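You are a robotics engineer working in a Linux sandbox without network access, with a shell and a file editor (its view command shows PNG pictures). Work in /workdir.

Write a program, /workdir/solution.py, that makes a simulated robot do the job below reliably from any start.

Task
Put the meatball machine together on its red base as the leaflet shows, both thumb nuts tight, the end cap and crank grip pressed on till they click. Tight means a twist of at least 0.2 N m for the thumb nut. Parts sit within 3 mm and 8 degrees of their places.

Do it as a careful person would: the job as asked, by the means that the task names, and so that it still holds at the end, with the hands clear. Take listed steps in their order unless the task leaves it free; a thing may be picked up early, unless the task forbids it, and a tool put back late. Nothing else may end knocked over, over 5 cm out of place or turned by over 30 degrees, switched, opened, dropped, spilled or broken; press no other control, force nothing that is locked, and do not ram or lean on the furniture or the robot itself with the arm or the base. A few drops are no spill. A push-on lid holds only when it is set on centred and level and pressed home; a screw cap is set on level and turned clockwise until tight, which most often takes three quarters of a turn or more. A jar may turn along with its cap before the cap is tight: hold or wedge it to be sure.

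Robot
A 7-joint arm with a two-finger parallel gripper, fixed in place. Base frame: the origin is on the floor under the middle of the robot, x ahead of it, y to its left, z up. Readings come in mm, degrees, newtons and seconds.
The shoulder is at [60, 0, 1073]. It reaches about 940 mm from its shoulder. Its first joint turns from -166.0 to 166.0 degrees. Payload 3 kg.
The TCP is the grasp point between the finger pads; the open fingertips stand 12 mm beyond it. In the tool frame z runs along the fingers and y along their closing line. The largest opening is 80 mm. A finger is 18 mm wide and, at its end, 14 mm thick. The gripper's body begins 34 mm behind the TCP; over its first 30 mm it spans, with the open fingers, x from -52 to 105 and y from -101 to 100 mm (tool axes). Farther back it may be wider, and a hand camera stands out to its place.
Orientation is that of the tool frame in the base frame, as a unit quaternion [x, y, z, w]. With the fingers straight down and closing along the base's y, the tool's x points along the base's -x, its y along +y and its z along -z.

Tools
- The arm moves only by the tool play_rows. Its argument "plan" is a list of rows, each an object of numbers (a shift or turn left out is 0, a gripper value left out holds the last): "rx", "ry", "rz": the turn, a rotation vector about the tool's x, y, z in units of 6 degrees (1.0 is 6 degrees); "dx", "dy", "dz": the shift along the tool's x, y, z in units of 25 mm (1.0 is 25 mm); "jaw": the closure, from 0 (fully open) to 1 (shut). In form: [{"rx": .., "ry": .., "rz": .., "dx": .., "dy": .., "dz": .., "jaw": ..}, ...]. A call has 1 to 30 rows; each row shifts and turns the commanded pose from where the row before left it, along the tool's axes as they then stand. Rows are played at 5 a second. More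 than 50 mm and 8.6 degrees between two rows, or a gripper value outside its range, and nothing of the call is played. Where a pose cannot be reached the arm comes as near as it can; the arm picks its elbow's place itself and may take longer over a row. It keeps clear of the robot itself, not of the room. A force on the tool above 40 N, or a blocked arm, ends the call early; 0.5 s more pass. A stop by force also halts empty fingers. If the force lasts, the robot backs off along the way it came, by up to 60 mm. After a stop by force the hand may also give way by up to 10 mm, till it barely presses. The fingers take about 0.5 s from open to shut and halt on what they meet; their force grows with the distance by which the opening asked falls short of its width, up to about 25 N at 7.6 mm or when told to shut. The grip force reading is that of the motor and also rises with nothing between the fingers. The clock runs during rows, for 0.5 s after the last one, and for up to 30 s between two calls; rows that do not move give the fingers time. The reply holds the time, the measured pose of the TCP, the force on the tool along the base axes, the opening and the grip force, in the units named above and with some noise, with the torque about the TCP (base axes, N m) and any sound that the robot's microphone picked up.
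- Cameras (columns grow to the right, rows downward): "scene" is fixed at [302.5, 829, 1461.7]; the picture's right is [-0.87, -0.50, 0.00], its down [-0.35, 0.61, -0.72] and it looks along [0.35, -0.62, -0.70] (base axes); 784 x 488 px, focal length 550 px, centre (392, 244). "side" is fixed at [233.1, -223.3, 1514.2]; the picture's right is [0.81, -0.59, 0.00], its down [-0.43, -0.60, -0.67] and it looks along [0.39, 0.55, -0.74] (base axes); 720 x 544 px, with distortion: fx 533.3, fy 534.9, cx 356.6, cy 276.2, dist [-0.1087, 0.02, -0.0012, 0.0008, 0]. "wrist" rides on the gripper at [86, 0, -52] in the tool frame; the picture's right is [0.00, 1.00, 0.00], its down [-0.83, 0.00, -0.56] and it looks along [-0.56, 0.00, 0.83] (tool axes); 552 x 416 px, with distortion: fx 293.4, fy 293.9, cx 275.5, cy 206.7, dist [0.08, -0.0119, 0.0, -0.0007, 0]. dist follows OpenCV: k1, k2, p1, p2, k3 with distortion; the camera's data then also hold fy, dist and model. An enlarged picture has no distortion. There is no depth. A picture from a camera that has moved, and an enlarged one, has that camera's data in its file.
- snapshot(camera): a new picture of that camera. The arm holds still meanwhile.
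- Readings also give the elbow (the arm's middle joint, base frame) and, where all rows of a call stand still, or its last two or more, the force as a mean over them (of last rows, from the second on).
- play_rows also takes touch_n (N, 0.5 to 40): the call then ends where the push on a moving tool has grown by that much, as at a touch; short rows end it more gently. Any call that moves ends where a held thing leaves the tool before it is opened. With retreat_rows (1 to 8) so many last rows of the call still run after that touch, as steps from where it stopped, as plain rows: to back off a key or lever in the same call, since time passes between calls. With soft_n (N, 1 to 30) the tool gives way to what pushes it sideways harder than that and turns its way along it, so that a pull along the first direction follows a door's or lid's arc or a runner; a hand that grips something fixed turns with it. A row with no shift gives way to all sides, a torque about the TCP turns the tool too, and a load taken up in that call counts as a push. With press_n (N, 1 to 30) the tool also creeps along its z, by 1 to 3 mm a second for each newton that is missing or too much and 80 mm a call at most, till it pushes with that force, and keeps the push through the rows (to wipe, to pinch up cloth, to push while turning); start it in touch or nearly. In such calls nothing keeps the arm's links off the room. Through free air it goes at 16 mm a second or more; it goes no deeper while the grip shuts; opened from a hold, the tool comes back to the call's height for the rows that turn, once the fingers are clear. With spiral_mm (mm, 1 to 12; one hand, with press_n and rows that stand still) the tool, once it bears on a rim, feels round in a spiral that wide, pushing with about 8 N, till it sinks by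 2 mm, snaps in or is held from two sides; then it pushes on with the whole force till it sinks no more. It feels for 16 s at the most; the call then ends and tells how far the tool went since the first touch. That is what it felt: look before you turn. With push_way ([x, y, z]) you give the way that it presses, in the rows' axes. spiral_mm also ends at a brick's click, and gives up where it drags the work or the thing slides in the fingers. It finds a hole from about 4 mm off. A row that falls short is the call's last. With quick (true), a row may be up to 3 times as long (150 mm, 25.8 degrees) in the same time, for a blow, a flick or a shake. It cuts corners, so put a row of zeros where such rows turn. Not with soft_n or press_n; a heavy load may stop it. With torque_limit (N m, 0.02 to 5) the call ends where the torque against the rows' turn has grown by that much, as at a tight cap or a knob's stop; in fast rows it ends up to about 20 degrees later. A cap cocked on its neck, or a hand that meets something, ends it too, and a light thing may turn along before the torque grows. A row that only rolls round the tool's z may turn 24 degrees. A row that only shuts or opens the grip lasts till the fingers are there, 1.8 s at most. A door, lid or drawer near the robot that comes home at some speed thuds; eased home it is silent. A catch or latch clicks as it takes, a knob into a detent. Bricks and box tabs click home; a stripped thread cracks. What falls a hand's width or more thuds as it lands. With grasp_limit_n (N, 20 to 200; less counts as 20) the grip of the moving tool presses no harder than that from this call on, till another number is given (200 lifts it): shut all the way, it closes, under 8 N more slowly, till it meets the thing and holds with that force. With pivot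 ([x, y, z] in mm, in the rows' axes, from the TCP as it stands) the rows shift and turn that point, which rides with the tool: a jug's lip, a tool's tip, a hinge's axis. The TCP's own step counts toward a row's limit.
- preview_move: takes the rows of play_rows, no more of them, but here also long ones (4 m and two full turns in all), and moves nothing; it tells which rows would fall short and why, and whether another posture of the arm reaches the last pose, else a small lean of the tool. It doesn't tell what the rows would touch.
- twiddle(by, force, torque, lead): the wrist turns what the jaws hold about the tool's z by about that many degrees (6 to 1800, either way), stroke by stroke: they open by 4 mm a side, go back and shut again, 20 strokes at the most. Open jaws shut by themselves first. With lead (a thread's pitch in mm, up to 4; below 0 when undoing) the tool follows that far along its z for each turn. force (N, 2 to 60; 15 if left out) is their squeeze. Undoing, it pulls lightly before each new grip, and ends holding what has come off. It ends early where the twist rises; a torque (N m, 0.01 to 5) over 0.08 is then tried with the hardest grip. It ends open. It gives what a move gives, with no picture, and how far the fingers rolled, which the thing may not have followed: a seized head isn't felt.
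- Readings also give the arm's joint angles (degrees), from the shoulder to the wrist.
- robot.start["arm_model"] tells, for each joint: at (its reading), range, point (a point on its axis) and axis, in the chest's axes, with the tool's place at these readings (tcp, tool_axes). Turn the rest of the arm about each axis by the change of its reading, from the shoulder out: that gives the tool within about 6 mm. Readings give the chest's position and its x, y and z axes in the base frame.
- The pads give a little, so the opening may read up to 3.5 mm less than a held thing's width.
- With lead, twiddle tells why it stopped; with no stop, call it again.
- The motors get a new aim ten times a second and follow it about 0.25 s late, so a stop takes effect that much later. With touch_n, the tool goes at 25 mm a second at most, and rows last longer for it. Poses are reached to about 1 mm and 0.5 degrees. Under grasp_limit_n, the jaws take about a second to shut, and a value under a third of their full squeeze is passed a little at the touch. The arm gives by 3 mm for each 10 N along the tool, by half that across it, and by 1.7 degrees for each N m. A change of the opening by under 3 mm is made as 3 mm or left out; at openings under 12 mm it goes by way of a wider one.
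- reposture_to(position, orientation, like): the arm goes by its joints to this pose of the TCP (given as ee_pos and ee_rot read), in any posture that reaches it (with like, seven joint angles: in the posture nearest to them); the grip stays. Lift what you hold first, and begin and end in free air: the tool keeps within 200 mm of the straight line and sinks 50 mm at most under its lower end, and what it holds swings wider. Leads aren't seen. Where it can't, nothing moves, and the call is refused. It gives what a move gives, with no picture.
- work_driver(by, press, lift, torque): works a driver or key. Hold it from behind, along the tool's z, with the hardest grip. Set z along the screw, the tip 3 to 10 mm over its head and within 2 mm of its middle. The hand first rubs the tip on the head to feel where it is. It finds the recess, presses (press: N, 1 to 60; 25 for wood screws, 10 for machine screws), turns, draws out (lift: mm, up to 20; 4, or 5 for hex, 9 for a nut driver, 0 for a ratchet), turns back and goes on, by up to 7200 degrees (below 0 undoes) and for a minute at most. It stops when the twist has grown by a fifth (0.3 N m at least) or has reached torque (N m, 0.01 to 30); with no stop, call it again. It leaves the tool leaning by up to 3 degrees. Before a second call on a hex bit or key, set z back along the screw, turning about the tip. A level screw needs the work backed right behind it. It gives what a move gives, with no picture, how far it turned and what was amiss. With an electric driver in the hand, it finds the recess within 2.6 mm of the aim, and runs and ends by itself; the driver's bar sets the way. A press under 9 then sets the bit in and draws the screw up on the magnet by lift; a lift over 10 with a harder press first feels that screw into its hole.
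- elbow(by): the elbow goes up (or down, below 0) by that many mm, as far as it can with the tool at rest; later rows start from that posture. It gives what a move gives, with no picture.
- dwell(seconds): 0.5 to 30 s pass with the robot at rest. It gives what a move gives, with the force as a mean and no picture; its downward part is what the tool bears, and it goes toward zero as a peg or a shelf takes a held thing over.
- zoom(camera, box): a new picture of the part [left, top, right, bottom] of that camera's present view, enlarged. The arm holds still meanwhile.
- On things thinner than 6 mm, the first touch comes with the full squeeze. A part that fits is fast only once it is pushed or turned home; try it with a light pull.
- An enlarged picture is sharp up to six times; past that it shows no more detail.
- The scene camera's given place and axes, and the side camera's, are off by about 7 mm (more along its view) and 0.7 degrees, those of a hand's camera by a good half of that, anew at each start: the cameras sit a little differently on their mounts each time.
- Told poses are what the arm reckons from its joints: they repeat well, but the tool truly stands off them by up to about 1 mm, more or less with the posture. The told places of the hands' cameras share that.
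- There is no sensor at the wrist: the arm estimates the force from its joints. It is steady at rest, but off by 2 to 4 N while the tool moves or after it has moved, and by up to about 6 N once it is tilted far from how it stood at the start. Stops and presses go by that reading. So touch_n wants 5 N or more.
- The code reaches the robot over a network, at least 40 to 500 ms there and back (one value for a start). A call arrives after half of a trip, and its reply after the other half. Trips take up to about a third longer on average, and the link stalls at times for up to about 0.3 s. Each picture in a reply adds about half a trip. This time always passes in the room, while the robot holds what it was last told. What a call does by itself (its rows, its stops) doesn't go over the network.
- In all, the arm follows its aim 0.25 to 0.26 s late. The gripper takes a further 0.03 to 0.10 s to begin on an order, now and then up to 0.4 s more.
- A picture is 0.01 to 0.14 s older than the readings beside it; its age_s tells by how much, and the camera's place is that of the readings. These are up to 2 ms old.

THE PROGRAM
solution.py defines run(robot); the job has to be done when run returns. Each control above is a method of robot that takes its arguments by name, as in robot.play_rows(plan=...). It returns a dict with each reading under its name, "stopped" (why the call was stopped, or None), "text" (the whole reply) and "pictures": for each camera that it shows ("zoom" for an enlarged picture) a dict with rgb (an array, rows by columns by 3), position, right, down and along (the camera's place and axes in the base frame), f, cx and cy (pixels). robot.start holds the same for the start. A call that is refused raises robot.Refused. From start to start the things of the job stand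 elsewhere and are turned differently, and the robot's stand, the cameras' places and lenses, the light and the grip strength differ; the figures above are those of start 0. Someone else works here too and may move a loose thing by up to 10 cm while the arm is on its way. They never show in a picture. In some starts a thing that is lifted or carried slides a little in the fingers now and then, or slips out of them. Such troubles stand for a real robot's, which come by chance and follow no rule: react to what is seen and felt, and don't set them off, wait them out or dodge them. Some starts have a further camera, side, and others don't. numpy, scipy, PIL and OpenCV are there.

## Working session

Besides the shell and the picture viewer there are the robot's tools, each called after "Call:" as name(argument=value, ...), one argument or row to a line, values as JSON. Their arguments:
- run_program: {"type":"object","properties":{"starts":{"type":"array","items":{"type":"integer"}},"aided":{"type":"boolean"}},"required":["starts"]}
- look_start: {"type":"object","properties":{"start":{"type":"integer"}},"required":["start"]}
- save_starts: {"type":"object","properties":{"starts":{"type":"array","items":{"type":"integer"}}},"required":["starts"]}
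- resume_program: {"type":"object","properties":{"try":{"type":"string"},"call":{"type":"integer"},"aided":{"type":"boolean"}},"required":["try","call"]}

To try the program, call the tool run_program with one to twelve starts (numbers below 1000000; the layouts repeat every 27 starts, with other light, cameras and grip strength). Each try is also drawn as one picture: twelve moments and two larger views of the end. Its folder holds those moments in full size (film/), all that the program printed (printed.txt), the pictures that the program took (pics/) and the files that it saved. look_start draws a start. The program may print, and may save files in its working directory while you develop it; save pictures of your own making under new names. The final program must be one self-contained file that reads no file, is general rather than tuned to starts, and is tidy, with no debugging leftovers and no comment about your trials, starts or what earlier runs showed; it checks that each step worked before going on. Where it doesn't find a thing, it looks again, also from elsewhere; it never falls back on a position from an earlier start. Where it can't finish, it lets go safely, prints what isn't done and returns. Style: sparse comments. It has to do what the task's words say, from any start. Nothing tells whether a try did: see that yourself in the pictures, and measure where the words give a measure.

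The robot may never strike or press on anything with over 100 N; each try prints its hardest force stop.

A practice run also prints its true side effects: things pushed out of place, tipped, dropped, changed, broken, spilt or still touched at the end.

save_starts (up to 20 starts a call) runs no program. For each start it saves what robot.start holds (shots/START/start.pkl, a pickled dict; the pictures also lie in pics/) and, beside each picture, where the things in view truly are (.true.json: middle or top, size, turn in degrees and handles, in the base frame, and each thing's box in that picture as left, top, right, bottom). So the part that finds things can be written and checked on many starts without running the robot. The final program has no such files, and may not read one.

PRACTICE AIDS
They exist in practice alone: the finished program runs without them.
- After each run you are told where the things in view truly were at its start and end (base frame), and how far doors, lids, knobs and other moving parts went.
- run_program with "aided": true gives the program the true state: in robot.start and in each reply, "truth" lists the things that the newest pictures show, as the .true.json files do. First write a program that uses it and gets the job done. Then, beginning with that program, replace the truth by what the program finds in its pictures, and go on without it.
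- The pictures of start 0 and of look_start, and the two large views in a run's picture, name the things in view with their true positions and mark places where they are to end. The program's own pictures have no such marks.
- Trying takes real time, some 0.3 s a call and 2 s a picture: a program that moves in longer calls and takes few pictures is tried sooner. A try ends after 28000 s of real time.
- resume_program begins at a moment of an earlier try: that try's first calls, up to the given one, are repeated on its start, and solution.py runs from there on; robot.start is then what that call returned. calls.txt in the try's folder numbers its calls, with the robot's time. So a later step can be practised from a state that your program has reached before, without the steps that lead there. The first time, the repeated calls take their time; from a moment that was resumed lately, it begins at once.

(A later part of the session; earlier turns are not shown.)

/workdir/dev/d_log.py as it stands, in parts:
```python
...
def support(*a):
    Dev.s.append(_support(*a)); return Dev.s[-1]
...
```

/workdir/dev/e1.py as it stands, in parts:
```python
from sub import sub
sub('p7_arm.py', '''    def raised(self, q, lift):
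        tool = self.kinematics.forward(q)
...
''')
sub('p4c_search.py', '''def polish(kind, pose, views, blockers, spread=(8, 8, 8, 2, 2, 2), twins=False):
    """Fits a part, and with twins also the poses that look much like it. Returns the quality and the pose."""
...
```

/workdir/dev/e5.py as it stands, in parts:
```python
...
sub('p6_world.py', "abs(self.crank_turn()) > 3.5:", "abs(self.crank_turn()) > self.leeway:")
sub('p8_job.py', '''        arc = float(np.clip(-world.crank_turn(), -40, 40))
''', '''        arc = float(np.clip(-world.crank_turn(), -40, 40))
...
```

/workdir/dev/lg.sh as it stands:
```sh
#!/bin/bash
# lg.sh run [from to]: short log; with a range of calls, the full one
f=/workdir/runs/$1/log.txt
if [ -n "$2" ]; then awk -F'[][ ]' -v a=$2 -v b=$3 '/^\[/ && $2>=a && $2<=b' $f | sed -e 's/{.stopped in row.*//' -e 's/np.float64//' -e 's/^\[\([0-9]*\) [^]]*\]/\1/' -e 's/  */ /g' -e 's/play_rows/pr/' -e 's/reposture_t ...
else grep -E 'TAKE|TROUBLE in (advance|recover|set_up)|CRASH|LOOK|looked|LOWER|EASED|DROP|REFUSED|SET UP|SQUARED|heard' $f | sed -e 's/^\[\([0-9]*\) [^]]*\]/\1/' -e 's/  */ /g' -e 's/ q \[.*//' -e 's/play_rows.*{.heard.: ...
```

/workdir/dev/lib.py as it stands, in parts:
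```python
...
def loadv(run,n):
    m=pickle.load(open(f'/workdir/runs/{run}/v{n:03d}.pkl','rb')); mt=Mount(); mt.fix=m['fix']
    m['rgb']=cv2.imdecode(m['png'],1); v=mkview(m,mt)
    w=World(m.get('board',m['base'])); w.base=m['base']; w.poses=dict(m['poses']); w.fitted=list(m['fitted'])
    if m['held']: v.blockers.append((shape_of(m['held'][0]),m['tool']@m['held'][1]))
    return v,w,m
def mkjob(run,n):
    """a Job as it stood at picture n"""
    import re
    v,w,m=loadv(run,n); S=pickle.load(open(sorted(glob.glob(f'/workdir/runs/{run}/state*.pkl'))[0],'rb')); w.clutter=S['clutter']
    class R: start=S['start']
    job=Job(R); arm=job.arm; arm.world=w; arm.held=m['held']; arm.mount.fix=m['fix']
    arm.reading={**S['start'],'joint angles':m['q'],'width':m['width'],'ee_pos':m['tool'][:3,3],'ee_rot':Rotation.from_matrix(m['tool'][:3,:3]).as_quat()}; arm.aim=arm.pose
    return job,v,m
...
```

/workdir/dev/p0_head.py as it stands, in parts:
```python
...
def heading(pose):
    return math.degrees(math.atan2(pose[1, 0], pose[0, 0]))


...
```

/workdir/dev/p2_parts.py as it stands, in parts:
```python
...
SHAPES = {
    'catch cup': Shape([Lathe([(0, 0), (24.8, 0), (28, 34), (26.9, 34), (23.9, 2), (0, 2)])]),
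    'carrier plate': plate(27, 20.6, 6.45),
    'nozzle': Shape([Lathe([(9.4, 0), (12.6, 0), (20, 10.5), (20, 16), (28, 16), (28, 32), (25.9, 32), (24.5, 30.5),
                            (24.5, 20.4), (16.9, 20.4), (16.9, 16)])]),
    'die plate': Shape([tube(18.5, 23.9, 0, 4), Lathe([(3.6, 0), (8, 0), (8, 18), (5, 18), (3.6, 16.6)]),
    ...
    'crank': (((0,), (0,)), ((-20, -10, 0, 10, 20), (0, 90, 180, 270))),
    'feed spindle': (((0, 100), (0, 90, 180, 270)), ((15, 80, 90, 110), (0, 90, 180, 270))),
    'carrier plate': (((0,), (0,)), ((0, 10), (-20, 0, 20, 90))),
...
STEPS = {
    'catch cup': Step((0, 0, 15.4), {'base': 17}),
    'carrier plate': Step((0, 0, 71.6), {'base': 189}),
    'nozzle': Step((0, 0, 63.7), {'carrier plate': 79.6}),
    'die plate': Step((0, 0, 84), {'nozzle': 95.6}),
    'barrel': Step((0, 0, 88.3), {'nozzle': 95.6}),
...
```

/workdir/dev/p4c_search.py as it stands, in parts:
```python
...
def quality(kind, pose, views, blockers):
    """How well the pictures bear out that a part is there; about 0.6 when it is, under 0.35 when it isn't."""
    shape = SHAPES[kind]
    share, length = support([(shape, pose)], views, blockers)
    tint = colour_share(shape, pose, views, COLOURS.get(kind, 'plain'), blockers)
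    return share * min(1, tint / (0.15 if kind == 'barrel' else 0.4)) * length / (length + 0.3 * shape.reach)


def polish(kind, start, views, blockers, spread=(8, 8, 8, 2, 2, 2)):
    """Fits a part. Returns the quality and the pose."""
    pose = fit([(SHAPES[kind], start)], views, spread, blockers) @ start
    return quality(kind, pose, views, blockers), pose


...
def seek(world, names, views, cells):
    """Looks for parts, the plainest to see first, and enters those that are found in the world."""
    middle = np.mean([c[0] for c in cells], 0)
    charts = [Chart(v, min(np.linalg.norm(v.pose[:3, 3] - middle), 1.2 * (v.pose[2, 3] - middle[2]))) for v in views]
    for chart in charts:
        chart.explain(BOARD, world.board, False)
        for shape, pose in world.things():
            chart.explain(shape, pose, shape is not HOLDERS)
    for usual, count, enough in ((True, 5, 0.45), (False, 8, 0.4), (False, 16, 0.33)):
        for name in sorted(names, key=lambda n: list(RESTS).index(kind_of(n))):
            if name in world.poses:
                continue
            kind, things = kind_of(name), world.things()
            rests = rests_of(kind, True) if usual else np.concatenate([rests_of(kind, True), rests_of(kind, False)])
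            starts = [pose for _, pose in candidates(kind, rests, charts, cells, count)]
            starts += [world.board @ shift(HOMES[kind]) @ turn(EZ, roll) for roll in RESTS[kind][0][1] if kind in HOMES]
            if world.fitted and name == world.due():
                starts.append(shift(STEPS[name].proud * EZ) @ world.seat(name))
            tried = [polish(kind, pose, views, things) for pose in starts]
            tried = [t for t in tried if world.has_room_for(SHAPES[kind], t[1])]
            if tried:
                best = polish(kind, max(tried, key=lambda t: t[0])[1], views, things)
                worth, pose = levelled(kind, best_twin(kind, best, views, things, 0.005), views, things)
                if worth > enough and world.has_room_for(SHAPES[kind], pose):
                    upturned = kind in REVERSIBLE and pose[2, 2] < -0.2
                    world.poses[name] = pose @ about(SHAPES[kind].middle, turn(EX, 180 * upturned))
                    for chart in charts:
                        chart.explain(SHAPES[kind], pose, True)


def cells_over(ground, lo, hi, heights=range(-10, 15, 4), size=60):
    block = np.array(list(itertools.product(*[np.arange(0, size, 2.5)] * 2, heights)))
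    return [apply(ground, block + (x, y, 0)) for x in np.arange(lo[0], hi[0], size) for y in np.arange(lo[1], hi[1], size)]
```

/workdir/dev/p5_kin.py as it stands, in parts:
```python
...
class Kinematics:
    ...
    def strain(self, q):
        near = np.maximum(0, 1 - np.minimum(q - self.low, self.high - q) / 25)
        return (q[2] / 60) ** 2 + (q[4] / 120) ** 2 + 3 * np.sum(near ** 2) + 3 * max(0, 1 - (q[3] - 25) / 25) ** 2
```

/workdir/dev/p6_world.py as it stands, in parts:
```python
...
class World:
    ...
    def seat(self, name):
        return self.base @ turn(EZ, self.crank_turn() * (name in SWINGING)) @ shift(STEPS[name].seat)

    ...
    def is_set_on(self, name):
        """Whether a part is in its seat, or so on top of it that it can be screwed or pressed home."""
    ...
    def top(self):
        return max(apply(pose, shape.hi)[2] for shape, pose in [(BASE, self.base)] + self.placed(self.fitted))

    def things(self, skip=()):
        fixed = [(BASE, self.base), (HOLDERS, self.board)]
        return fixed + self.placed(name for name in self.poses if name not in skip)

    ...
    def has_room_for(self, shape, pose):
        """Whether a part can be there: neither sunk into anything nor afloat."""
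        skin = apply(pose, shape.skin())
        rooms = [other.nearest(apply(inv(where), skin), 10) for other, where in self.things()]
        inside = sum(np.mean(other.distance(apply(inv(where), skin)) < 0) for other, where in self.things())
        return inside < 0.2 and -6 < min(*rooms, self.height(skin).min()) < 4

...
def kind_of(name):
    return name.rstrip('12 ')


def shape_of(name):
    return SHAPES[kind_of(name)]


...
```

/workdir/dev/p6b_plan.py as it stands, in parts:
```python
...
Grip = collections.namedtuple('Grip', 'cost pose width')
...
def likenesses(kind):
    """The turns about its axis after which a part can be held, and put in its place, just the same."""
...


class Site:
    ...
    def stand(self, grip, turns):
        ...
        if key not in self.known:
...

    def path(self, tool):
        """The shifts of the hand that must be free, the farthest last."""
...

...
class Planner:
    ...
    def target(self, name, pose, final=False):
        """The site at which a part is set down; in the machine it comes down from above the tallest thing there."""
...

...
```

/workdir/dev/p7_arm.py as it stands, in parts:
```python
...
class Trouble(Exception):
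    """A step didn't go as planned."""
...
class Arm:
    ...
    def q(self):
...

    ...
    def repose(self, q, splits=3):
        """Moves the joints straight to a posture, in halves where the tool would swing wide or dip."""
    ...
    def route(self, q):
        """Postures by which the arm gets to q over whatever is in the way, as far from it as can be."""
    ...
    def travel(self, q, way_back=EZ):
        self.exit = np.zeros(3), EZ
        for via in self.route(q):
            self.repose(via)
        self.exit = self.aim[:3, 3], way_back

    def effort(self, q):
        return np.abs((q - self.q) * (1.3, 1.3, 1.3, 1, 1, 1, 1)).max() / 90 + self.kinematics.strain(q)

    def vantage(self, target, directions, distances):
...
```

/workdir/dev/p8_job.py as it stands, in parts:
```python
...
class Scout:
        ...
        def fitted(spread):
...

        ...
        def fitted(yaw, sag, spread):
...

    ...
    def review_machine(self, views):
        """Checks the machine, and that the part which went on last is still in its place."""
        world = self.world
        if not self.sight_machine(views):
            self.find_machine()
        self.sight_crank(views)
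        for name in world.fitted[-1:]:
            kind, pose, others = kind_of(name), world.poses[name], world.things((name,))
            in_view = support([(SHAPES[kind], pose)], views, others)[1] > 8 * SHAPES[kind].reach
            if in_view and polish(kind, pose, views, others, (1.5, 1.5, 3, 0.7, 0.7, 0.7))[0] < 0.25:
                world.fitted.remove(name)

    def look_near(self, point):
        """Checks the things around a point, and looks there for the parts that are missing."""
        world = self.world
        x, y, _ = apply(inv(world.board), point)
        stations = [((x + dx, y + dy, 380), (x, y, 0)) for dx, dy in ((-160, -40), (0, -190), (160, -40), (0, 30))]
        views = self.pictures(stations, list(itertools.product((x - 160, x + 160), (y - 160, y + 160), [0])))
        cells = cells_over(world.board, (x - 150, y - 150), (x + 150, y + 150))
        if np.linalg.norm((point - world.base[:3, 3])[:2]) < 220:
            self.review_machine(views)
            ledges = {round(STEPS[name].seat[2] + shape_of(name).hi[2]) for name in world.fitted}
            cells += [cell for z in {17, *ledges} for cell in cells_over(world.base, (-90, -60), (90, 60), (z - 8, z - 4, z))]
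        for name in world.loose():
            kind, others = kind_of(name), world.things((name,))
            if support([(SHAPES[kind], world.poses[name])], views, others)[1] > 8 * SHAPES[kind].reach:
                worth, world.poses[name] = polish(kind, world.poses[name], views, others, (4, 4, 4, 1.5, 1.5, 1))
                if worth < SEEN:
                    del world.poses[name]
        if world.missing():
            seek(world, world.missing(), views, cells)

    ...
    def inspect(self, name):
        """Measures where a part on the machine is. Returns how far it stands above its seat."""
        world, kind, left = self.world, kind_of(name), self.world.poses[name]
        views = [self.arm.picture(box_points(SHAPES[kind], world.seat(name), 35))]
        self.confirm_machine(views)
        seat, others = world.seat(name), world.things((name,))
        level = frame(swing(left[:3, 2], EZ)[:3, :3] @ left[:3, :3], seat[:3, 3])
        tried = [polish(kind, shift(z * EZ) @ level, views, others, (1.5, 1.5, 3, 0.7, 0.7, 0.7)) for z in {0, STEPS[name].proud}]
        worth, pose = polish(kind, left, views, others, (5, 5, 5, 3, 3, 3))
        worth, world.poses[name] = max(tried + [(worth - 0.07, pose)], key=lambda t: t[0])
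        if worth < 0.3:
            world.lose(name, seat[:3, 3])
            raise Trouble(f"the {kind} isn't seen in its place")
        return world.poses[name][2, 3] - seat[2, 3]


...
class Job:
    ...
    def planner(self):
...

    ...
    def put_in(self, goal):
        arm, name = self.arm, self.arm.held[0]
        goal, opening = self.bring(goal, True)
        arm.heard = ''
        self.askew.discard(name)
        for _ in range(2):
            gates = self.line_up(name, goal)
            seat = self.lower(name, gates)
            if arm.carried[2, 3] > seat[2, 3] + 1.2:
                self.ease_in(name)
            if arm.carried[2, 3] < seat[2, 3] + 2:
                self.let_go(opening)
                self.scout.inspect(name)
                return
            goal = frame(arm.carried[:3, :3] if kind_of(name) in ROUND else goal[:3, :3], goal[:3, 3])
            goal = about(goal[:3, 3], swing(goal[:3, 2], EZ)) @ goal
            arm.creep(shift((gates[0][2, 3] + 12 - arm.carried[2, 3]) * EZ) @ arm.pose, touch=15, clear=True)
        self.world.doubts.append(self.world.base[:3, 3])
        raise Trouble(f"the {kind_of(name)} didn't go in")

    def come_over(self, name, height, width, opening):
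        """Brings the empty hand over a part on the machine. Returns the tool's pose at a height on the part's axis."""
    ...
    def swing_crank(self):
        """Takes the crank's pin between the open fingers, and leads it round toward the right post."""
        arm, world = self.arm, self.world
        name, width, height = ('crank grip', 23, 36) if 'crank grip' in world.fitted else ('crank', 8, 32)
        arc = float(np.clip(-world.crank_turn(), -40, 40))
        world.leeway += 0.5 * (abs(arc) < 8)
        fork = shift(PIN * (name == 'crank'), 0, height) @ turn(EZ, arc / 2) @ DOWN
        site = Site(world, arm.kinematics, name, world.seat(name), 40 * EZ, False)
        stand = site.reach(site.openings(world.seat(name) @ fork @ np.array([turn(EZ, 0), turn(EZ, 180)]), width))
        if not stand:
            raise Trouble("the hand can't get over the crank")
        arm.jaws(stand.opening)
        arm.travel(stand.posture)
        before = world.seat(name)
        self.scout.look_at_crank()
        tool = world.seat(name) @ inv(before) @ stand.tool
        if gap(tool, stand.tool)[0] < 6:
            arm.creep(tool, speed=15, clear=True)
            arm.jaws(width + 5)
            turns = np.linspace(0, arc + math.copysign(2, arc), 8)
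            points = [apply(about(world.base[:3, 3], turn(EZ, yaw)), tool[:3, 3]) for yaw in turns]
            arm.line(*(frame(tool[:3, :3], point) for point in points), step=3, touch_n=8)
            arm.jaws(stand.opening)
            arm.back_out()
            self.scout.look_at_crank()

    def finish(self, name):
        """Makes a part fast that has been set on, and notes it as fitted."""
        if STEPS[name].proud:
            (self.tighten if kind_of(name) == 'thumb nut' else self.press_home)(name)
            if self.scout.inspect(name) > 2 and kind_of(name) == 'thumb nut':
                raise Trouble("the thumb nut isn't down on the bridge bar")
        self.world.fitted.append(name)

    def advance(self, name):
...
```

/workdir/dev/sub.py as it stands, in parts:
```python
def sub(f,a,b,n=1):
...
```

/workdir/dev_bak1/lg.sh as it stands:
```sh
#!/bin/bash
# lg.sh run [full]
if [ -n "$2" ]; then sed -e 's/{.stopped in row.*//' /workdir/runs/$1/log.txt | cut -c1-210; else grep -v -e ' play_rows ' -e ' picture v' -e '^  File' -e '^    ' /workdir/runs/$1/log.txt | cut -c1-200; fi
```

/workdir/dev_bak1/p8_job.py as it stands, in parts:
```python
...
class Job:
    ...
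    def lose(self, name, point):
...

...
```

```bash
cd /workdir; dev/lg.sh 022_start40 | sed -n 1,70p; echo; dev/lg.sh 022_start40 222 262 200;  dev/lg.sh 022_start40 645 700 200
```

```text
53 SET UP [364.8 520.4 749.9] -45.01602047325305 missing []
53 TAKE catch cup final cost 0.7 w 55.5 open 70 tau 0 (-150.0 -145.2 1.5 | 0.0 -0.0 yaw 5)
74 L0.0
78 TAKE feed spindle aside cost 5.1 w 12.0 open 26 tau 70 (-120.3 -214.3 15.3 | 31.6 57.6 yaw -28)
99 LOOK NEAR [323.7 128.3 28.9] missing ['feed spindle']
120 looked [('feed spindle', '(314.2 129.3 27.5 | -10.0 -74.1 yaw 138) err [ 0.2 1.1 -0.4] tilt 102')] missing []
120 TAKE carrier plate final cost 2.2 w 8.5 open 16 tau 0 (-0.0 -107.0 12.8 | 0.0 -0.0 yaw -180)
139 L-0.0
142 TAKE nozzle final cost 1.7 w 56.0 open 70 tau 0 (-229.6 -145.1 2.5 | 0.0 -0.0 yaw 166)
161 L0.1
164 TAKE die plate final cost 4.0 w 16.0 open 30 tau 0 (-183.0 112.5 -0.1 | 0.0 -0.0 yaw 138)
185 L0.1
188 TAKE barrel final cost 0.6 w 47.8 open 62 tau 0 (-271.0 30.3 2.1 | -1.0 1.3 yaw 125)
210 L0.6
213 TAKE feed spindle final cost 8.9 w 12.0 open 26 tau 60 (314.3 129.1 27.1 | -10.0 -74.1 yaw 138)
227 REFUSED reposture_to was refused: it found no way there; nothing moved
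228 REFUSED reposture_to was refused: it found no way there; nothing moved
228 REFUSED reposture_to was refused: it found no way there; nothing moved
228 TROUBLE in advance reposture_to was refused: it found no way there; nothing moved
239 TAKE feed spindle final cost 9.1 w 12.0 open 26 tau 60 (338.3 122.8 27.9 | -24.9 -61.8 yaw 124)
254 REFUSED reposture_to was refused: it found no way there; nothing moved
255 REFUSED reposture_to was refused: it found no way there; nothing moved
256 REFUSED reposture_to was refused: it found no way there; nothing moved
256 TROUBLE in advance reposture_to was refused: it found no way there; nothing moved
267 TAKE feed spindle final cost 8.3 w 12.0 open 20 tau 50 (337.7 122.6 28.0 | -24.0 -62.8 yaw 127)
288 L0.2
291 TAKE hopper final cost 4.2 w 4.0 open 18 tau 40 (-157.4 -36.3 0.1 | 0.0 -0.0 yaw 45)
311 L-0.2
314 TAKE bridge bar final cost 2.6 w 28.0 open 42 tau 30 (0.2 -173.0 11.6 | 0.0 -0.1 yaw -0)
338 L0.2
341 TAKE bearing bush final cost 3.7 w 24.0 open 38 tau 10 (38.1 114.9 -1.2 | 0.0 -0.0 yaw 46)
363 L2.6
364 EASED (-0.9 0.4 167.9 | 0.0 -0.5 yaw -150)
367 TAKE thumb nut 1 final cost 1.3 w 24.6 open 39 tau 0 (147.3 -23.1 -0.8 | 0.0 -0.1 yaw 45)
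387 L-1.9
447 TAKE thumb nut 2 final cost 1.2 w 24.6 open 39 tau 0 (126.9 -86.9 -0.7 | 0.0 -0.0 yaw 45)
468 L5.0
470 EASED (-64.0 -0.4 179.8 | -0.3 0.3 yaw 18)
571 SQUARED (-0.3 2.8 93.6 | -0.1 -0.5 yaw -0)
571 TAKE crank final cost 3.5 w 21.6 open 36 tau 0 (240.5 17.6 -1.2 | 1.4 1.4 yaw -62)
590 L-0.4
593 TAKE end cap final cost 1.5 w 18.0 open 32 tau 0 (290.2 -128.1 -0.8 | 1.0 1.9 yaw 45)
614 L-1.3
624 heard 'snap'}
627 TAKE crank grip final cost 5.3 w 20.0 open 34 tau 70 (102.8 159.3 -3.1 | 13.2 -64.4 yaw -67)
648 L-2.7
651 TROUBLE in advance the hand can't get over the crank
660 heard 'snap'}

222 pr 9 {touch_n: 8} (302.2 59.3 19.7 | 4.7 42.2 yaw 78) F [-2.5 1.5 -2.6] Tz -0.44 w 25.5 
223 pr 1 {} (302.1 59.4 20.1 | 4.5 42.2 yaw 78) F [-2.4 1.5 -2.2] Tz -0.43 w 10.8 
224 pr 11 {touch_n: 15} (302.3 58.7 69.8 | 4.7 42.2 yaw 78) F [-2. 0.1 -4. ] Tz -0.12 w 10.8 
224 grasped w 10.8 force 32.8
225 picture v053 f 330
225 hold q 63 63 moved [ 0.2 -0.7 0.4] rot [ 0.5 -0.4 0.3] (314.1 128.5 76.7 | -10.3 -74.0 yaw 137) err [-0.2 0.5 -0.7] tilt 102
226 rp (388.7 75.7 290.5 | 4.7 42.1 yaw 78) F [-0.7 1.4 -4.5] Tz -0.34 w 10.8 {dq: (2.9), q: array([ 72., 24., -48., 112., 73., 22., 116.])}
227 rp (200.7 64.6 266.5 | 12.6 37.1 yaw 165) F [-1. 0.6 -2.1] Tz -0.24 w 10.8 {dq: (2.8), q: array([113., 38., -71., 122., 68., 15., 55.])}
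227 REFUSED reposture_to was refused: it found no way there; nothing moved
228 rp (104.3 42.6 317.3 | 15.0 44.0 yaw -160) F [-2. 2.1 -3.8] Tz -0.49 w 10.8 {dq: (2.0), q: array([135., 45., -83., 127., 66., 13., 24.])}
228 REFUSED reposture_to was refused: it found no way there; nothing moved
228 REFUSED reposture_to was refused: it found no way there; nothing moved
228 TROUBLE in bring reposture_to was refused: it found no way there; nothing moved
228 TROUBLE in advance reposture_to was refused: it found no way there; nothing moved
228 RECOVER
229 dwell 0 {seconds: 0.5} (104.2 42.5 317.3 | 15.0 44.0 yaw -160) F [-2.2 2. -3.7] Tz -0.48 w 10.8 
230 picture v054 f 305
230 hold q 55 56 moved [-0.2 1. -0.6] rot [-0.3 0.1 -0.1] (71.8 56.1 256.2 | 31.8 -6.3 yaw 36) err [ 0.4 1. -0.2] tilt 33
231 rp (104.5 42.9 447.1 | 15.0 44.2 yaw -160) F [-2.2 0.8 -3.3] Tz -0.26 w 10.8 {dq: (0.3), q: array([ 142., 47., -102., 121., 51., 30., 33.])}
232 rp (304.6 59.9 142.4 | 22.0 35.6 yaw 86) F [-1.6 1. -4.3] Tz -0.2 w 10.8 {dq: (1.4), q: array([ 31., 28., -4., 112., -105., 10., -84.])}
233 rp (304.7 60.0 82.1 | 22.0 35.6 yaw 86) F [-2.5 1.8 -2.9] Tz -0.3 w 10.8 {dq: (0.9), q: array([ 28., 35., 1., 108., -118., 13., -72.])}
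233 brought, open 20 (304.7 60.0 82.1 | 22.0 35.6 yaw 86) q [ 28. 35. 1. 108. -118. 13. -72.]
234 picture v055 f 330
234 hold q 67 66 moved [ 0.6 -1.1 -0.1] rot [ 0.8 -0.2 0.2] (322.4 128.5 87.9 | -13.2 -72.9 yaw 81) err [-0.7 0.9 0. ] tilt 101
235 pr 11 {touch_n: 8} (305.3 59.0 30.5 | 22.5 35.8 yaw 87) F [-2.1 1.1 -3.5] Tz -0.15 w 10.8 
236 pr 5 {touch_n: 8} (305.8 59.7 21.3 | 22.6 36.0 yaw 87) F [-2.4 1.1 -0.4] Tz -0.26 w 10.8 
237 pr 1 {} (305.6 59.5 20.8 | 22.5 36.0 yaw 87) F [-2.6 0.8 -1.1] Tz -0.18 w 19.7 
238 pr 13 {touch_n: 8} (306.2 59.2 82.4 | 22.6 36.0 yaw 87) F [-2.1 1.8 -3.2] Tz -0.26 w 19.7 
239 picture v056 f 377
239 resting 26 34 25 34 59 52 35 31 44 60 62 68 (338.3 122.8 27.9 | -24.9 -61.8 yaw 124) err [-0.5 1. 0.2] tilt 102
239 ADVANCE feed spindle grip force 0.0
239 TAKE feed spindle final cost 9.1 w 12.0 open 26 tau 60 (338.3 122.8 27.9 | -24.9 -61.8 yaw 124) q [ 5. 32. 23. 117. -143. 13. -38.]
240 pr 1 {} (306.2 59.2 82.1 | 22.6 36.0 yaw 87) F [-2.1 1.8 -3.2] Tz -0.27 w 25.8 
241 rp (289.8 4.0 142.8 | 12.9 39.9 yaw 61) F [-2. 2. -4.1] Tz -0.37 w 25.8 {dq: (0.8), q: array([ 8., 24., 19., 120., -133., 7., -45.])}
242 rp (290.1 5.0 83.1 | 12.9 39.9 yaw 61) F [-1.4 1.4 -3.5] Tz -0.23 w 25.8 {dq: (1.0), q: array([ 5., 32., 23., 118., -142., 14., -39.])}
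243 picture v057 f 420
243 resting 21 34 24 51 58 53 35 28 33 50 60 61 (338.5 123.2 27.2 | -24.9 -61.8 yaw 123) err [-0.2 1.4 -0.7] tilt 102
244 pr 12 {touch_n: 8} (302.8 40.8 40.6 | 12.8 39.9 yaw 61) F [-1.4 1.2 -2.1] Tz -0.24 w 25.8 
245 picture v058 f 332
245 resting 66 69 (338.3 123.1 27.1 | -24.8 -61.9 yaw 123) err [-0.4 1.3 -0.6] tilt 102
246 pr 1 {touch_n: 8} (303.9 43.5 38.3 | 13.2 39.5 yaw 61) F [-2.1 1.4 -3. ] Tz -0.35 w 25.8 
247 pr 1 {} (302.9 44.5 37.1 | 13.2 39.5 yaw 61) F [-2.1 1.8 -2.7] Tz -0.33 w 25.8 
248 pr 9 {touch_n: 8} (308.5 59.9 19.8 | 13.1 39.7 yaw 61) F [-2.1 1.9 -3.3] Tz -0.34 w 25.8 
249 pr 1 {} (308.5 59.5 19.8 | 13.0 39.7 yaw 61) F [-2.8 2.3 -3.2] Tz -0.35 w 11.1 
250 pr 10 {touch_n: 15} (308.3 59.7 70.3 | 13.0 39.7 yaw 61) F [-2.5 1.4 -4.4] Tz -0.24 w 11.1 
250 grasped w 11.1 force 32.8
251 picture v059 f 330
251 hold q 67 67 moved [ 0. -0.3 -0. ] rot [-0.1 -0.2 0.5] (338.1 123.3 77.3 | -25.3 -61.6 yaw 124) err [-0.4 1. -1.1] tilt 102
252 rp (308.9 58.7 199.3 | 13.2 39.5 yaw 61) F [-2.9 2.8 -4.7] Tz -0.53 w 11.1 {dq: (1.0), q: array([ 23., 23., 0., 114., -94., -1., -81.])}
253 rp (319.5 70.6 140.0 | 27.6 25.3 yaw 10) F [-2.2 1.9 -3.2] Tz -0.29 w 11.1 {dq: (1.8), q: array([ 55., 32., -28., 114., -60., 10., -60.])}
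254 rp (310.6 80.4 201.6 | 40.6 18.8 yaw -38) F [-2.6 1.2 -2.6] Tz -0.17 w 11.1 {dq: (1.0), q: array([ 89., 42., -59., 115., -20., 18., -42.])}
254 REFUSED reposture_to was refused: it found no way there; nothing moved
255 rp (199.5 82.3 375.5 | 39.3 28.0 yaw -66) F [-2.2 1.1 -4.6] Tz -0.14 w 11.1 {dq: (2.4), q: array([122., 49., -88., 115., 13., 28., -21.])}
255 REFUSED reposture_to was refused: it found no way there; nothing moved
256 rp (105.6 55.0 481.0 | 29.5 40.0 yaw -76) F [-1.4 0.8 -3.6] Tz -0.22 w 11.1 {dq: (1.0), q: array([ 138., 53., -102., 115., 32., 33., -11.])}
256 REFUSED reposture_to was refused: it found no way there; nothing moved
256 TROUBLE in bring reposture_to was refused: it found no way there; nothing moved
256 TROUBLE in advance reposture_to was refused: it found no way there; nothing moved
256 RECOVER
257 dwell 0 {seconds: 0.5} (105.7 54.8 481.1 | 29.5 40.0 yaw -76) F [-1.1 0.5 -3.7] Tz -0.24 w 11.1 
258 picture v060 f 305
258 hold q 69 68 moved [-1.3 0.9 -0.3] rot [-0. -0.2 -0.2] (135.7 41.3 419.9 | -23.7 18.0 yaw 57) err [-0. 1.5 -0.3] tilt 31
259 rp (305.3 73.5 166.7 | 43.6 17.0 yaw -21) F [-1.4 0.5 -3.2] Tz -0.12 w 11.1 {dq: (2.3), q: array([ 83., 40., -51., 114., -40., 22., -45.])}
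260 rp (305.8 61.1 143.5 | 21.3 36.0 yaw 87) F [-3.3 1. -2.6] Tz -0.35 w 11.1 {dq: (0.4), q: array([ 29., 28., -2., 112., -106., 10., -84.])}
261 rp (305.3 61.0 82.9 | 21.2 36.2 yaw 87) F [-2. 1.8 -2.6] Tz -0.23 w 11.1 {dq: (0.4), q: array([ 28., 36., 1., 108., -120., 12., -70.])}
261 brought, open 21 (305.3 61.0 82.9 | 21.2 36.2 yaw 87) q [ 28. 36. 1. 108. -120. 12. -70.]
262 picture v061 f 336
262 hold q 67 68 moved [ 1.4 -1.3 -0.3] rot [ 0.5 -0.1 0.2] (322.4 129.0 89.2 | -13.0 -72.8 yaw 81) err [-0.4 1.4 -0.1] tilt 101
645 picture v126 f 665
645 hold q 53 53 moved [ 0.3 -0.1 -0.7] rot [-0.1 -0.2 -0.2] (65.2 3.2 234.1 | -0.1 -0.3 yaw -119) err [-0.5 0.6 -1.2] tilt 0
645 sight True 0.65/2811 moved [-0.2 -0.1 -0.1] total [-0.2 0.1 0.6] -0.1
645 crank True (0.0 0.8 193.6 | 1.3 2.1 yaw 1) err [-0.1 2.2 1.5] tilt 3 [(-45.0, 3)]
645 gates (65.8 3.1 226.3 | 0.0 -0.0 yaw -119)
646 pr 6 {touch_n: 8} (70.1 6.3 245.4 | -40.7 -42.4 yaw -134) F [-1. 0.1 -1.1] Tz 0.04 w 20.2 
647 pr 4 {touch_n: 8} (70.0 5.9 231.4 | -40.6 -42.4 yaw -133) F [-0.7 1.1 -1. ] Tz 0.21 w 20.2 
648 pr 5 {touch_n: 8} (69.8 5.9 223.1 | -40.6 -42.4 yaw -133) F [-1.4 0.4 -1.1] Tz 0.21 w 20.2 
648 LOWER short -2.7 (65.4 2.6 199.7 | -0.1 -0.3 yaw -119)
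649 pr 1 {} (69.9 5.9 223.2 | -40.6 -42.4 yaw -133) F [-1.2 0.4 -1.3] Tz 0.22 w 36.1 
650 pr 9 {touch_n: 8} (69.6 5.8 266.0 | -40.6 -42.4 yaw -133) F [-0.9 -0.8 -2.4] Tz -0.02 w 36.1 
651 picture v127 f 368
651 sight True 0.65/1674 moved [ 0.1 -0.2 0.3] total [-0.1 -0. 0.9] -0.1
651 crank True (0.4 0.9 193.4 | 1.1 1.2 yaw 2) err [-0.4 1.9 1.7] tilt 3 [(-44.0, 3)]
651 INSPECT crank grip up -0.2 q 66 65 53 48 55 (65.3 2.7 200.3 | 1.6 -0.2 yaw -119) err [-0.6 0.6 0.1] tilt 3 [([413.0, 475.0, 972.0], 33.0)]
651 ADVANCE crank grip force 0.0
651 TROUBLE in advance the hand cant get over the crank
651 RECOVER
652 dwell 0 {seconds: 0.5} (69.6 6.0 266.1 | -40.6 -42.5 yaw -133) F [-0.8 -0.4 -2.2] Tz 0.02 w 36.1 
652 ADVANCE crank grip grip force 0.0
653 pr 1 {} (69.6 6.0 266.1 | -40.6 -42.5 yaw -133) F [-0.8 -0.5 -2.2] Tz 0.0 w 0.0 
654 rp (65.4 2.5 516.5 | 0.2 0.1 yaw 180) F [-1.6 0.2 -2.4] Tz -0.04 w 0.0 {dq: (0.8), q: array([53., 8., 1., 80., -0., 92., 99.])}
655 rp (65.9 2.5 297.0 | 0.2 0.1 yaw -180) F [-2.3 0.4 -1.9] Tz 0.03 w 0.0 {dq: (2.0), q: array([ 52., 9., 2., 111., -1., 60., 99.])}
656 picture v128 f 446
656 sight True 0.60/535 moved [-0.8 -0.2 -0.1] total [-0.9 -0.2 0.8] 0.2
656 crank True (0.2 1.3 193.8 | 5.1 0.0 yaw 2) err [-0.4 1.7 -0.2] tilt 3 [(-44.0, 3)]
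656 INSPECT crank grip up -2.2 q 61 69 58 52 67 (66.4 1.9 198.3 | 3.3 0.6 yaw -119) err [ 0.4 0.3 -2. ] tilt 3 [([413.0, 475.0, 972.0], 33.0)]
657 pr 9 {touch_n: 8} (69.6 2.3 255.2 | 0.2 0.1 yaw 180) F [-0.9 1.1 -2.3] Tz 0.13 w 0.0 
658 pr 4 {touch_n: 8} (69.0 2.9 254.6 | 0.2 0.0 yaw 180) F [-0.6 0.9 -2.1] Tz 0.07 w 0.0 stopped in row 4: TOUCH 
659 pr 10 {press_n: 12} (68.8 3.5 254.3 | -0.1 0.4 yaw 180) F [-2. 0. 11.6] Tz 0.05 w 0.0 
660 pr 10 {press_n: 20} (68.9 3.0 253.4 | -0.2 0.6 yaw 180) F [-3.6 -1. 20.6] Tz 0.01 w 0.0 {heard: snap}
661 pr 2 {} (69.2 2.9 253.5 | -0.2 0.4 yaw 180) F [-3. 1.9 3.5] Tz -0.03 w 0.0 
662 pr 7 {touch_n: 15} (69.8 2.5 285.6 | 0.2 -0.2 yaw 180) F [-1.7 1. -2. ] Tz 0.0 w 0.0 
663 picture v129 f 411
663 sight True 0.62/516 moved [-0.2 -0.1 -0. ] total [-1.1 -0.3 0.8] 0.4
663 crank True (0.3 1.4 193.8 | 5.0 0.1 yaw 1) err [-0.5 1.8 -0.2] tilt 3 [(-44.0, 3)]
663 INSPECT crank grip up -3.6 q 66 69 57 49 67 (66.5 1.6 196.9 | 3.4 0.6 yaw -120) err [ 0.9 0.9 -2.4] tilt 3 [([412.0, 475.0, 971.0], 33.0)]
663 RECOVER
664 dwell 0 {seconds: 0.5} (70.1 2.4 285.2 | 0.2 -0.2 yaw 180) F [-1.8 1.1 -2.3] Tz 0.01 w 0.0 
665 pr 1 {} (70.2 2.4 285.2 | -0.1 -0.5 yaw 180) F [-2.4 1.3 -2.3] Tz 0.06 w 9.9 
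666 pr 3 {touch_n: 25} (70.1 2.1 297.3 | -0.1 -0.5 yaw 180) F [-2.7 1.2 -2.7] Tz 0.03 w 9.9 
667 rp (70.2 1.8 397.0 | -0.1 -0.5 yaw 180) F [-0.9 1.5 -2.5] Tz -0.23 w 9.9 {dq: (0.6), q: array([ 50., 6., 3., 100., -0., 75., 98.])}
```

```bash
cd /workdir/dev; cat sub.py; sed -n 1,99p p5_kin.py; sed -n 86,99p p4b_fit.py; cat p4a_base.py
```

```text
def sub(f,a,b,n=1):
    f='/workdir/dev/'+f
    s=open(f).read(); assert s.count(a)>=1,(f,a); assert n==0 or s.count(a)==1,('many',f,a); open(f,'w').write(s.replace(a,b))
# ---------------------------------------------------------------- the arm's geometry

class Kinematics:
    REST = np.array([0.0, 10, 0, 110, 0, 65, -45])

    def __init__(self, start):
        model = start['arm_model']
        chest = frame(np.array(start['chest axes']).T, start['chest position'])
        self.zero = np.array(model['at'], float)
        self.low, self.high = np.array(model['range'], float).T
        self.points = apply(chest, model['point'])
        self.axes = unit(model['axis']) @ chest[:3, :3].T
        self.tool = chest @ frame(Rotation.from_matrix(np.array(model['tool_axes']).T).as_matrix(), model['tcp'])
        self.shoulder = self.points[0]
        cross = np.array([np.cross(np.eye(3), a) for a in self.axes])
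        self.twist = np.zeros((2, 7, 4, 4))
        for k, rot in enumerate((cross, cross @ cross)):
            self.twist[k, :, :3, :3] = rot
            self.twist[k, :, :3, 3] = -np.einsum('nij,nj->ni', rot, self.points)

    def links(self, q):
        """How far each link is moved from where it stood at the start."""
        a = np.radians(q - self.zero)[:, None, None]
        moves = np.eye(4) + np.sin(a) * self.twist[0] + (1 - np.cos(a)) * self.twist[1]
        for i in range(1, 7):
            moves[i] = moves[i - 1] @ moves[i]
        return moves

    def forward(self, q):
        return self.links(q)[6] @ self.tool

    def joints(self, moves):
        return (np.einsum('nij,nj->ni', moves[:, :3, :3], self.points) + moves[:, :3, 3],
                np.einsum('nij,nj->ni', moves[:, :3, :3], self.axes))

    def solve(self, goal, seed, relax=0.0, margin=4, rounds=40):
        """Joint angles for a tool pose, or None. With relax the spare freedom goes toward an easy posture."""
        low, high = self.low + margin, self.high - margin
        q = np.clip(seed, low, high)
        for i in range(rounds):
            moves = self.links(q)
            pose = moves[6] @ self.tool
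            miss = np.r_[goal[:3, 3] - pose[:3, 3], 300 * cv2.Rodrigues(goal[:3, :3] @ pose[:3, :3].T)[0].ravel()]
            size = np.linalg.norm(miss)
            if size < 0.3 and (not relax or i > 12):
                return q
            points, axes = self.joints(moves)
            jac = np.r_[np.cross(axes, pose[:3, 3] - points).T, 300 * axes.T] * (np.pi / 180)
            miss *= min(1, 150 / max(size, 1e-9))
            drift = np.zeros(7)
            if relax and i < 12:
                drift = relax * (self.REST - q) * (0, 0, 1, 0, 0.3, 0, 0)
                drift += 3 * relax * (np.maximum(low + 15 - q, 0) - np.maximum(q - high + 15, 0))
            for _ in range(2):
                step = drift + jac.T @ np.linalg.solve(jac @ jac.T + (0.002 + size * 0.004) * np.eye(6), miss - jac @ drift)
                stuck = ((q <= low) & (step < 0)) | ((q >= high) & (step > 0))
                if not stuck.any():
                    break
                jac, drift = jac * ~stuck, drift * ~stuck
            q = np.clip(q + step, low, high)
        return None

    def may_reach(self, goal):
        wrist = goal[:3, 3] - 207 * goal[:3, 2] - self.shoulder
        along = wrist @ goal[:3, 2]
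        return math.hypot(along, math.sqrt(wrist @ wrist - along ** 2) - 88) < 716

    def postures(self, goal):
        """Elbow-up postures that reach a tool pose, the easiest first."""
        if not self.may_reach(goal):
            return []
        wrist, found = goal[:3, 3] - 207 * goal[:3, 2] - self.shoulder, []
        for roll in (0, 110, -110):
            seed = self.REST.copy()
            seed[0], seed[4] = math.degrees(math.atan2(wrist[1], wrist[0])), roll
            pose = self.forward(seed)
            spare = heading(inv(pose) @ swing(goal[:3, 2], pose[:3, 2]) @ goal)
            seed[6] += wrap(spare * np.sign(self.axes[6] @ self.tool[:3, 2]))
            q = self.solve(goal, seed, relax=0.6)
            if q is not None and abs(q[2]) < 75 and not any(np.abs(q - p).max() < 25 for p in found):
                found.append(q)
                if self.strain(q) < 1:
                    break
        return sorted(found, key=self.strain)

    def swivels(self, goal, q):
        """Other postures for the same tool pose, with the elbow ever farther to either side."""
        ends = {1: q, -1: q}
        for _, side in itertools.product(range(5), ends):
            if ends[side] is not None:
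                ends[side] = self.solve(goal, ends[side] + (0, 0, 22 * side, 0, 0, 0, 0))
                if ends[side] is not None:
                    yield ends[side]

    def strain(self, q):
        near = np.maximum(0, 1 - np.minimum(q - self.low, self.high - q) / 25)
        return (q[2] / 60) ** 2 + (q[4] / 120) ** 2 + 3 * np.sum(near ** 2) + 3 * max(0, 1 - (q[3] - 25) / 25) ** 2




def support(items, views, blockers=(), slack=1.0):
    """How much of some shapes' outline the pictures show: as a share, and the length in view in mm."""
    shown = length = 0
    for view in views:
        rows = view.evidence(items, 2 * slack, blockers)
        if len(rows) > 3:
            step = descend(rows, rows[:, 3:6], np.full(3, 4.0), np.zeros(3), np.zeros(3), [slack] * 3)
            shown += agreement(rows, rows[:, 3:6] @ step, slack).max(1) @ rows[:, 6]
            length += rows[:, 6].sum()
    return shown / max(length, 1), length


def tints(rgb):
    """How red, how brassy and how blue each pixel is."""
    r, g, b = np.moveaxis(np.log(rgb.astype(np.float32) + 6), -1, 0)
    return r - np.maximum(g, b), np.minimum(r, g) - b, b - r


def find_base(views):
    """A rough pose of the red base, from where the pictures show it and the blue board around it."""
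    cell = 5
    x, y = np.meshgrid(np.arange(-700, 1300, cell), np.arange(-1200, 1200, cell))
    grid = np.dstack([x, y, np.full(x.shape, BOARD_HEIGHT + 8)])
    red, blue = np.zeros((2, *x.shape), np.float32)
    for view in views:
        uv, depth = view.project(grid)
        redness, _, blueness = tints(cv2.remap(view.rgb, uv.astype(np.float32), None, cv2.INTER_LINEAR))
        seen = view.inside(uv) & (depth > 50)
        red += seen * (redness > 0.5)
        blue += seen * (blueness > 0.33)
    red, blue = np.sqrt(red), np.sqrt(blue)
    patch = np.dstack(np.meshgrid(*[np.arange(-430, 431, cell)] * 2, [0]))
    best = (0, None)
    for yaw in range(0, 360, 3):
        pose = turn(EZ, yaw)
        p = apply(inv(pose), patch)
        plinth, board = (np.all((p > s.lo)[..., :2] & (p < s.hi)[..., :2], -1).astype(np.float32) for s in (BASE, BOARD))
        score = (np.maximum(cv2.filter2D(red - blue, -1, plinth / plinth.sum()), 0)
                 * cv2.filter2D(blue, -1, board / board.sum()) * (grid @ pose[:3, 1] > 0))
        at = np.unravel_index(score.argmax(), score.shape)
        if score[at] > best[0]:
            best = score[at], shift(x[at], y[at], BOARD_HEIGHT) @ pose
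    return best[1] if best[0] > 0.2 else None
```

```bash
cd /workdir; cat > /tmp/a.py <<'E'
import sys; sys.path.insert(0,'/workdir/dev')
exec(open('/workdir/dev/lib.py').read())
run='022_start40'
for n in (53,59):
    job,v,m=mkjob(run,n); w=job.world
    name,hold=job.arm.held
    site=job.planner.target(name,w.seat(name),True); site.least=-1.5
    grip=Grip(0,inv(hold),job.arm.width+1.5)
    for T in likenesses(name):
        s=site.stand(grip,T[None])
        if s: print(n,'%.0f'%heading(T),'%.1f'%s.cost,s.posture.round(), '%.1f'%job.arm.kinematics.strain(s.posture))
print(job.arm.kinematics.low,job.arm.kinematics.high)
E
python /tmp/a.py; grep -h -B1 REFUSED runs/02*/log.txt | grep -o "'q': array.*" | head -40
```

```text
53 60 4.1 [147.  59. -78. 127. 107.   4. -38.] 2.8
53 75 6.5 [ -27.   42.   90.  136. -129.   44.  106.] 4.1
53 90 6.0 [ -29.   47.   87.  133. -136.   29.   96.] 3.4
59 60 4.0 [147.  59. -77. 127. 105.   3. -36.] 2.7
59 75 6.6 [ -27.   41.   90.  136. -129.   45.  106.] 4.2
59 90 6.1 [ -29.   47.   87.  133. -137.   30.   97.] 3.4
[-164.  -99. -164.    6. -164.  -33. -209.] [164.  99. 164. 174. 164. 179. 119.]
'q': array([ 90.,  55.,  -8.,  56., -36.,  70., -82.])}
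'q': array([ 44.,  47.,  -9.,  56., -35.,  75., -87.])}
'q': array([25., 40., -1., 63.,  1., 73.,  3.])}
'q': array([ 83.,  34.,  -3.,  74., -31.,  96., -52.])}
'q': array([ 84.,  30.,  -6.,  95., -42.,  64., -66.])}
'q': array([ 85.,  42.,  -6.,  63., -34.,  91., -66.])}
'q': array([ 82.,  35.,  -4.,  72., -30.,  96., -55.])}
'q': array([33., 52.,  8., 47., 24., 86., 81.])}
'q': array([ 46.,  38.,  -6.,  81., -32.,  82., -54.])}
'q': array([113.,  38., -71., 122.,  68.,  15.,  55.])}
'q': array([135.,  45., -83., 127.,  66.,  13.,  24.])}
'q': array([ 89.,  42., -59., 115., -20.,  18., -42.])}
'q': array([122.,  49., -88., 115.,  13.,  28., -21.])}
'q': array([ 138.,   53., -102.,  115.,   32.,   33.,  -11.])}
```

```bash
cd /workdir/dev; cat > /tmp/e.py <<'E'
import sys; sys.path.insert(0,'/workdir/dev')
from sub import sub
sub('p2_parts.py',"'feed spindle': (((0, 100), (0, 90, 180, 270)), ((15, 80, 90, 110), (0, 90, 180, 270))),","'feed spindle': (((0, 90, 100), (0, 90, 180, 270)), ((15, 80, 110), (0, 90, 180, 270))),")
sub('p4c_search.py','''def polish(kind,''','''def in_view(kind, pose, views, blockers):
    """Whether enough of a part's outline would be in the pictures to judge by."""
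    return support([(SHAPES[kind], pose)], views, blockers)[1] > 7 * SHAPES[kind].reach


def polish(kind,''')
sub('p4c_search.py','''    for usual, count, enough in (''','''
    def possible(kind, pose):
        return world.has_room_for(SHAPES[kind], pose) and in_view(kind, pose, views, world.things())

    for usual, count, enough in (''')
sub('p4c_search.py',"tried = [t for t in tried if world.has_room_for(SHAPES[kind], t[1])]","tried = [t for t in tried if possible(kind, t[1])]")
sub('p4c_search.py',"if worth > enough and world.has_room_for(SHAPES[kind], pose):","if worth > enough and possible(kind, pose):")
sub('p8_job.py','''            in_view = support([(SHAPES[kind], pose)], views, others)[1] > 8 * SHAPES[kind].reach
            if in_view and polish(''','''            if in_view(kind, pose, views, others) and polish(''')
sub('p8_job.py',"if support([(SHAPES[kind], world.poses[name])], views, others)[1] > 8 * SHAPES[kind].reach:","if in_view(kind, world.poses[name], views, others):")
sub('p8_job.py','''        worth, world.poses[name] = max(tried + [(worth - 0.07, pose)], key=lambda t: t[0])
        if worth < 0.3:
            world.lose(name, seat[:3, 3])
''','''        worth, pose = max(tried + [(worth - 0.07, pose)], key=lambda t: t[0])
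        if worth > 0.3:
            world.poses[name] = pose
        elif name not in world.fitted:
            world.lose(name, seat[:3, 3])
''')
sub('p8_job.py','''                self.scout.inspect(name)
                return
''','''                self.scout.inspect(name)
                if self.world.is_set_on(name) and not STEPS[name].proud:
                    self.world.fitted.append(name)
                return
''')
sub('p8_job.py','''        """Makes a part fast that has been set on, and notes it as fitted."""
        if STEPS[name].proud:
            (self.tighten if kind_of(name) == 'thumb nut' else self.press_home)(name)
            if self.scout.inspect(name) > 2 and kind_of(name) == 'thumb nut':
                raise Trouble("the thumb nut isn't down on the bridge bar")
        self.world.fitted.append(name)
''','''        """Makes a part fast that has been set on or, if it needs no fastening, makes sure of it from near by."""
        world = self.world
        if STEPS[name].proud:
            (self.tighten if kind_of(name) == 'thumb nut' else self.press_home)(name)
            if self.scout.inspect(name) > 2 and kind_of(name) == 'thumb nut':
                raise Trouble("the thumb nut isn't down on the bridge bar")
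        else:
            self.come_over(name, max(world.top() - world.poses[name][2, 3], shape_of(name).hi[2]) + 20, 50, 64)
        if STEPS[name].proud or world.is_set_on(name):
            world.fitted.append(name)
''')
sub('p8_job.py','''        name, width, height = ('crank grip', 23, 36) if 'crank grip' in world.fitted else ('crank', 8, 32)
''','''        covered = 'crank grip' in world.fitted or 'crank grip' in world.poses and world.is_set_on('crank grip')
        name, width, height = ('crank grip', 23, 36) if covered else ('crank', 8, 32)
''')
sub('p5_kin.py','''        self.shoulder = self.points[0]
''','''        self.shoulder = self.points[0]
        self.refused = []  # postures that the robot wouldn't take
''')
sub('p5_kin.py','''        return (q[2] / 60) ** 2 + (q[4] / 120) ** 2 + 3 * np.sum(near ** 2) + 3 * max(0, 1 - (q[3] - 25) / 25) ** 2
''','''        stretched, refused = max(0, 1 - (q[3] - 25) / 25), sum(np.abs(q - other)[:5].max() < 20 for other in self.refused)
        return (q[2] / 60) ** 2 + (q[4] / 120) ** 2 + 3 * (np.sum(near ** 2) + stretched ** 2) + 5 * refused
''')
sub('p7_arm.py','''        for via in self.route(q):
            self.repose(via)
''','''        try:
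            for via in self.route(q):
                self.repose(via)
        except Refusal:
            self.kinematics.refused.append(q)
            raise
''')
E
python /tmp/e.py; cd /workdir; cat > /tmp/a.py <<'E'
import sys; sys.path.insert(0,'/workdir/dev')
exec(open('/workdir/dev/lib.py').read())
run='022_start38'
V=[loadv(run,n)[0] for n in (57,58,59,60)]
job,v,m=mkjob(run,60); w=job.world
name='feed spindle'; false=w.poses.pop(name); w.fitted=[n for n in w.fitted if n!=name]
x,y=177,-72
cells=cells_over(w.board,(x-150,y-150),(x+150,y+150))
t=time.time(); seek(w,[name],V,cells); print(time.time()-t); T=inv(w.base)@w.poses[name]; print(T, quality(name,w.poses[name],V,w.things((name,))))
E
python /tmp/a.py; cat dev/t_det.py
```

```text
5.285691022872925
[[ -0.89   0.36  -0.27 193.97]
 [  0.25  -0.1   -0.96 -69.14]
 [ -0.38  -0.93  -0.    16.94]
 [  0.     0.     0.     1.  ]] 0.6793868828276399
from lib import *
NAMES=['catch cup','nozzle','die plate','barrel','feed spindle','hopper','bearing bush','thumb nut 1','thumb nut 2','crank','end cap','crank grip']
for s in map(int,sys.argv[1:]):
    t0=time.time()
    V,P=calibrated(s); V=V[:6]; b=P[0]; TT=pickle.load(open(f'/tmp/true{s}.pkl','rb'))
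    w=World(b); w.poses={'carrier plate':P[1],'bridge bar':P[2]}
    seek(w,NAMES,V,cells_over(b,(-450,-270),(450,210))+cells_over(b,(-235,-40),(-230,-35),size=10))
    o=''
    for n in NAMES:
        if n not in w.poses: o+=f' [{n} MISSING]'; continue
        T=w.poses[n]; sh=shape_of(n)
        e,a=min((np.linalg.norm(apply(T,sh.middle)-apply(U,sh.middle)),angle(T[:3,2],U[:3,2])) for k,U in TT if k==kind_of(n))
        o+=' %.2f'%quality(kind_of(n),T,V,w.things([n]))
        if e>1.5 or a>4: o+=f'[{n} {e:.1f} {a:.0f}]'
    print(s,o,'%.0fs'%(time.time()-t0),flush=True)
    pickle.dump(w.poses,open(f'/tmp/found{s}.pkl','wb'))
```

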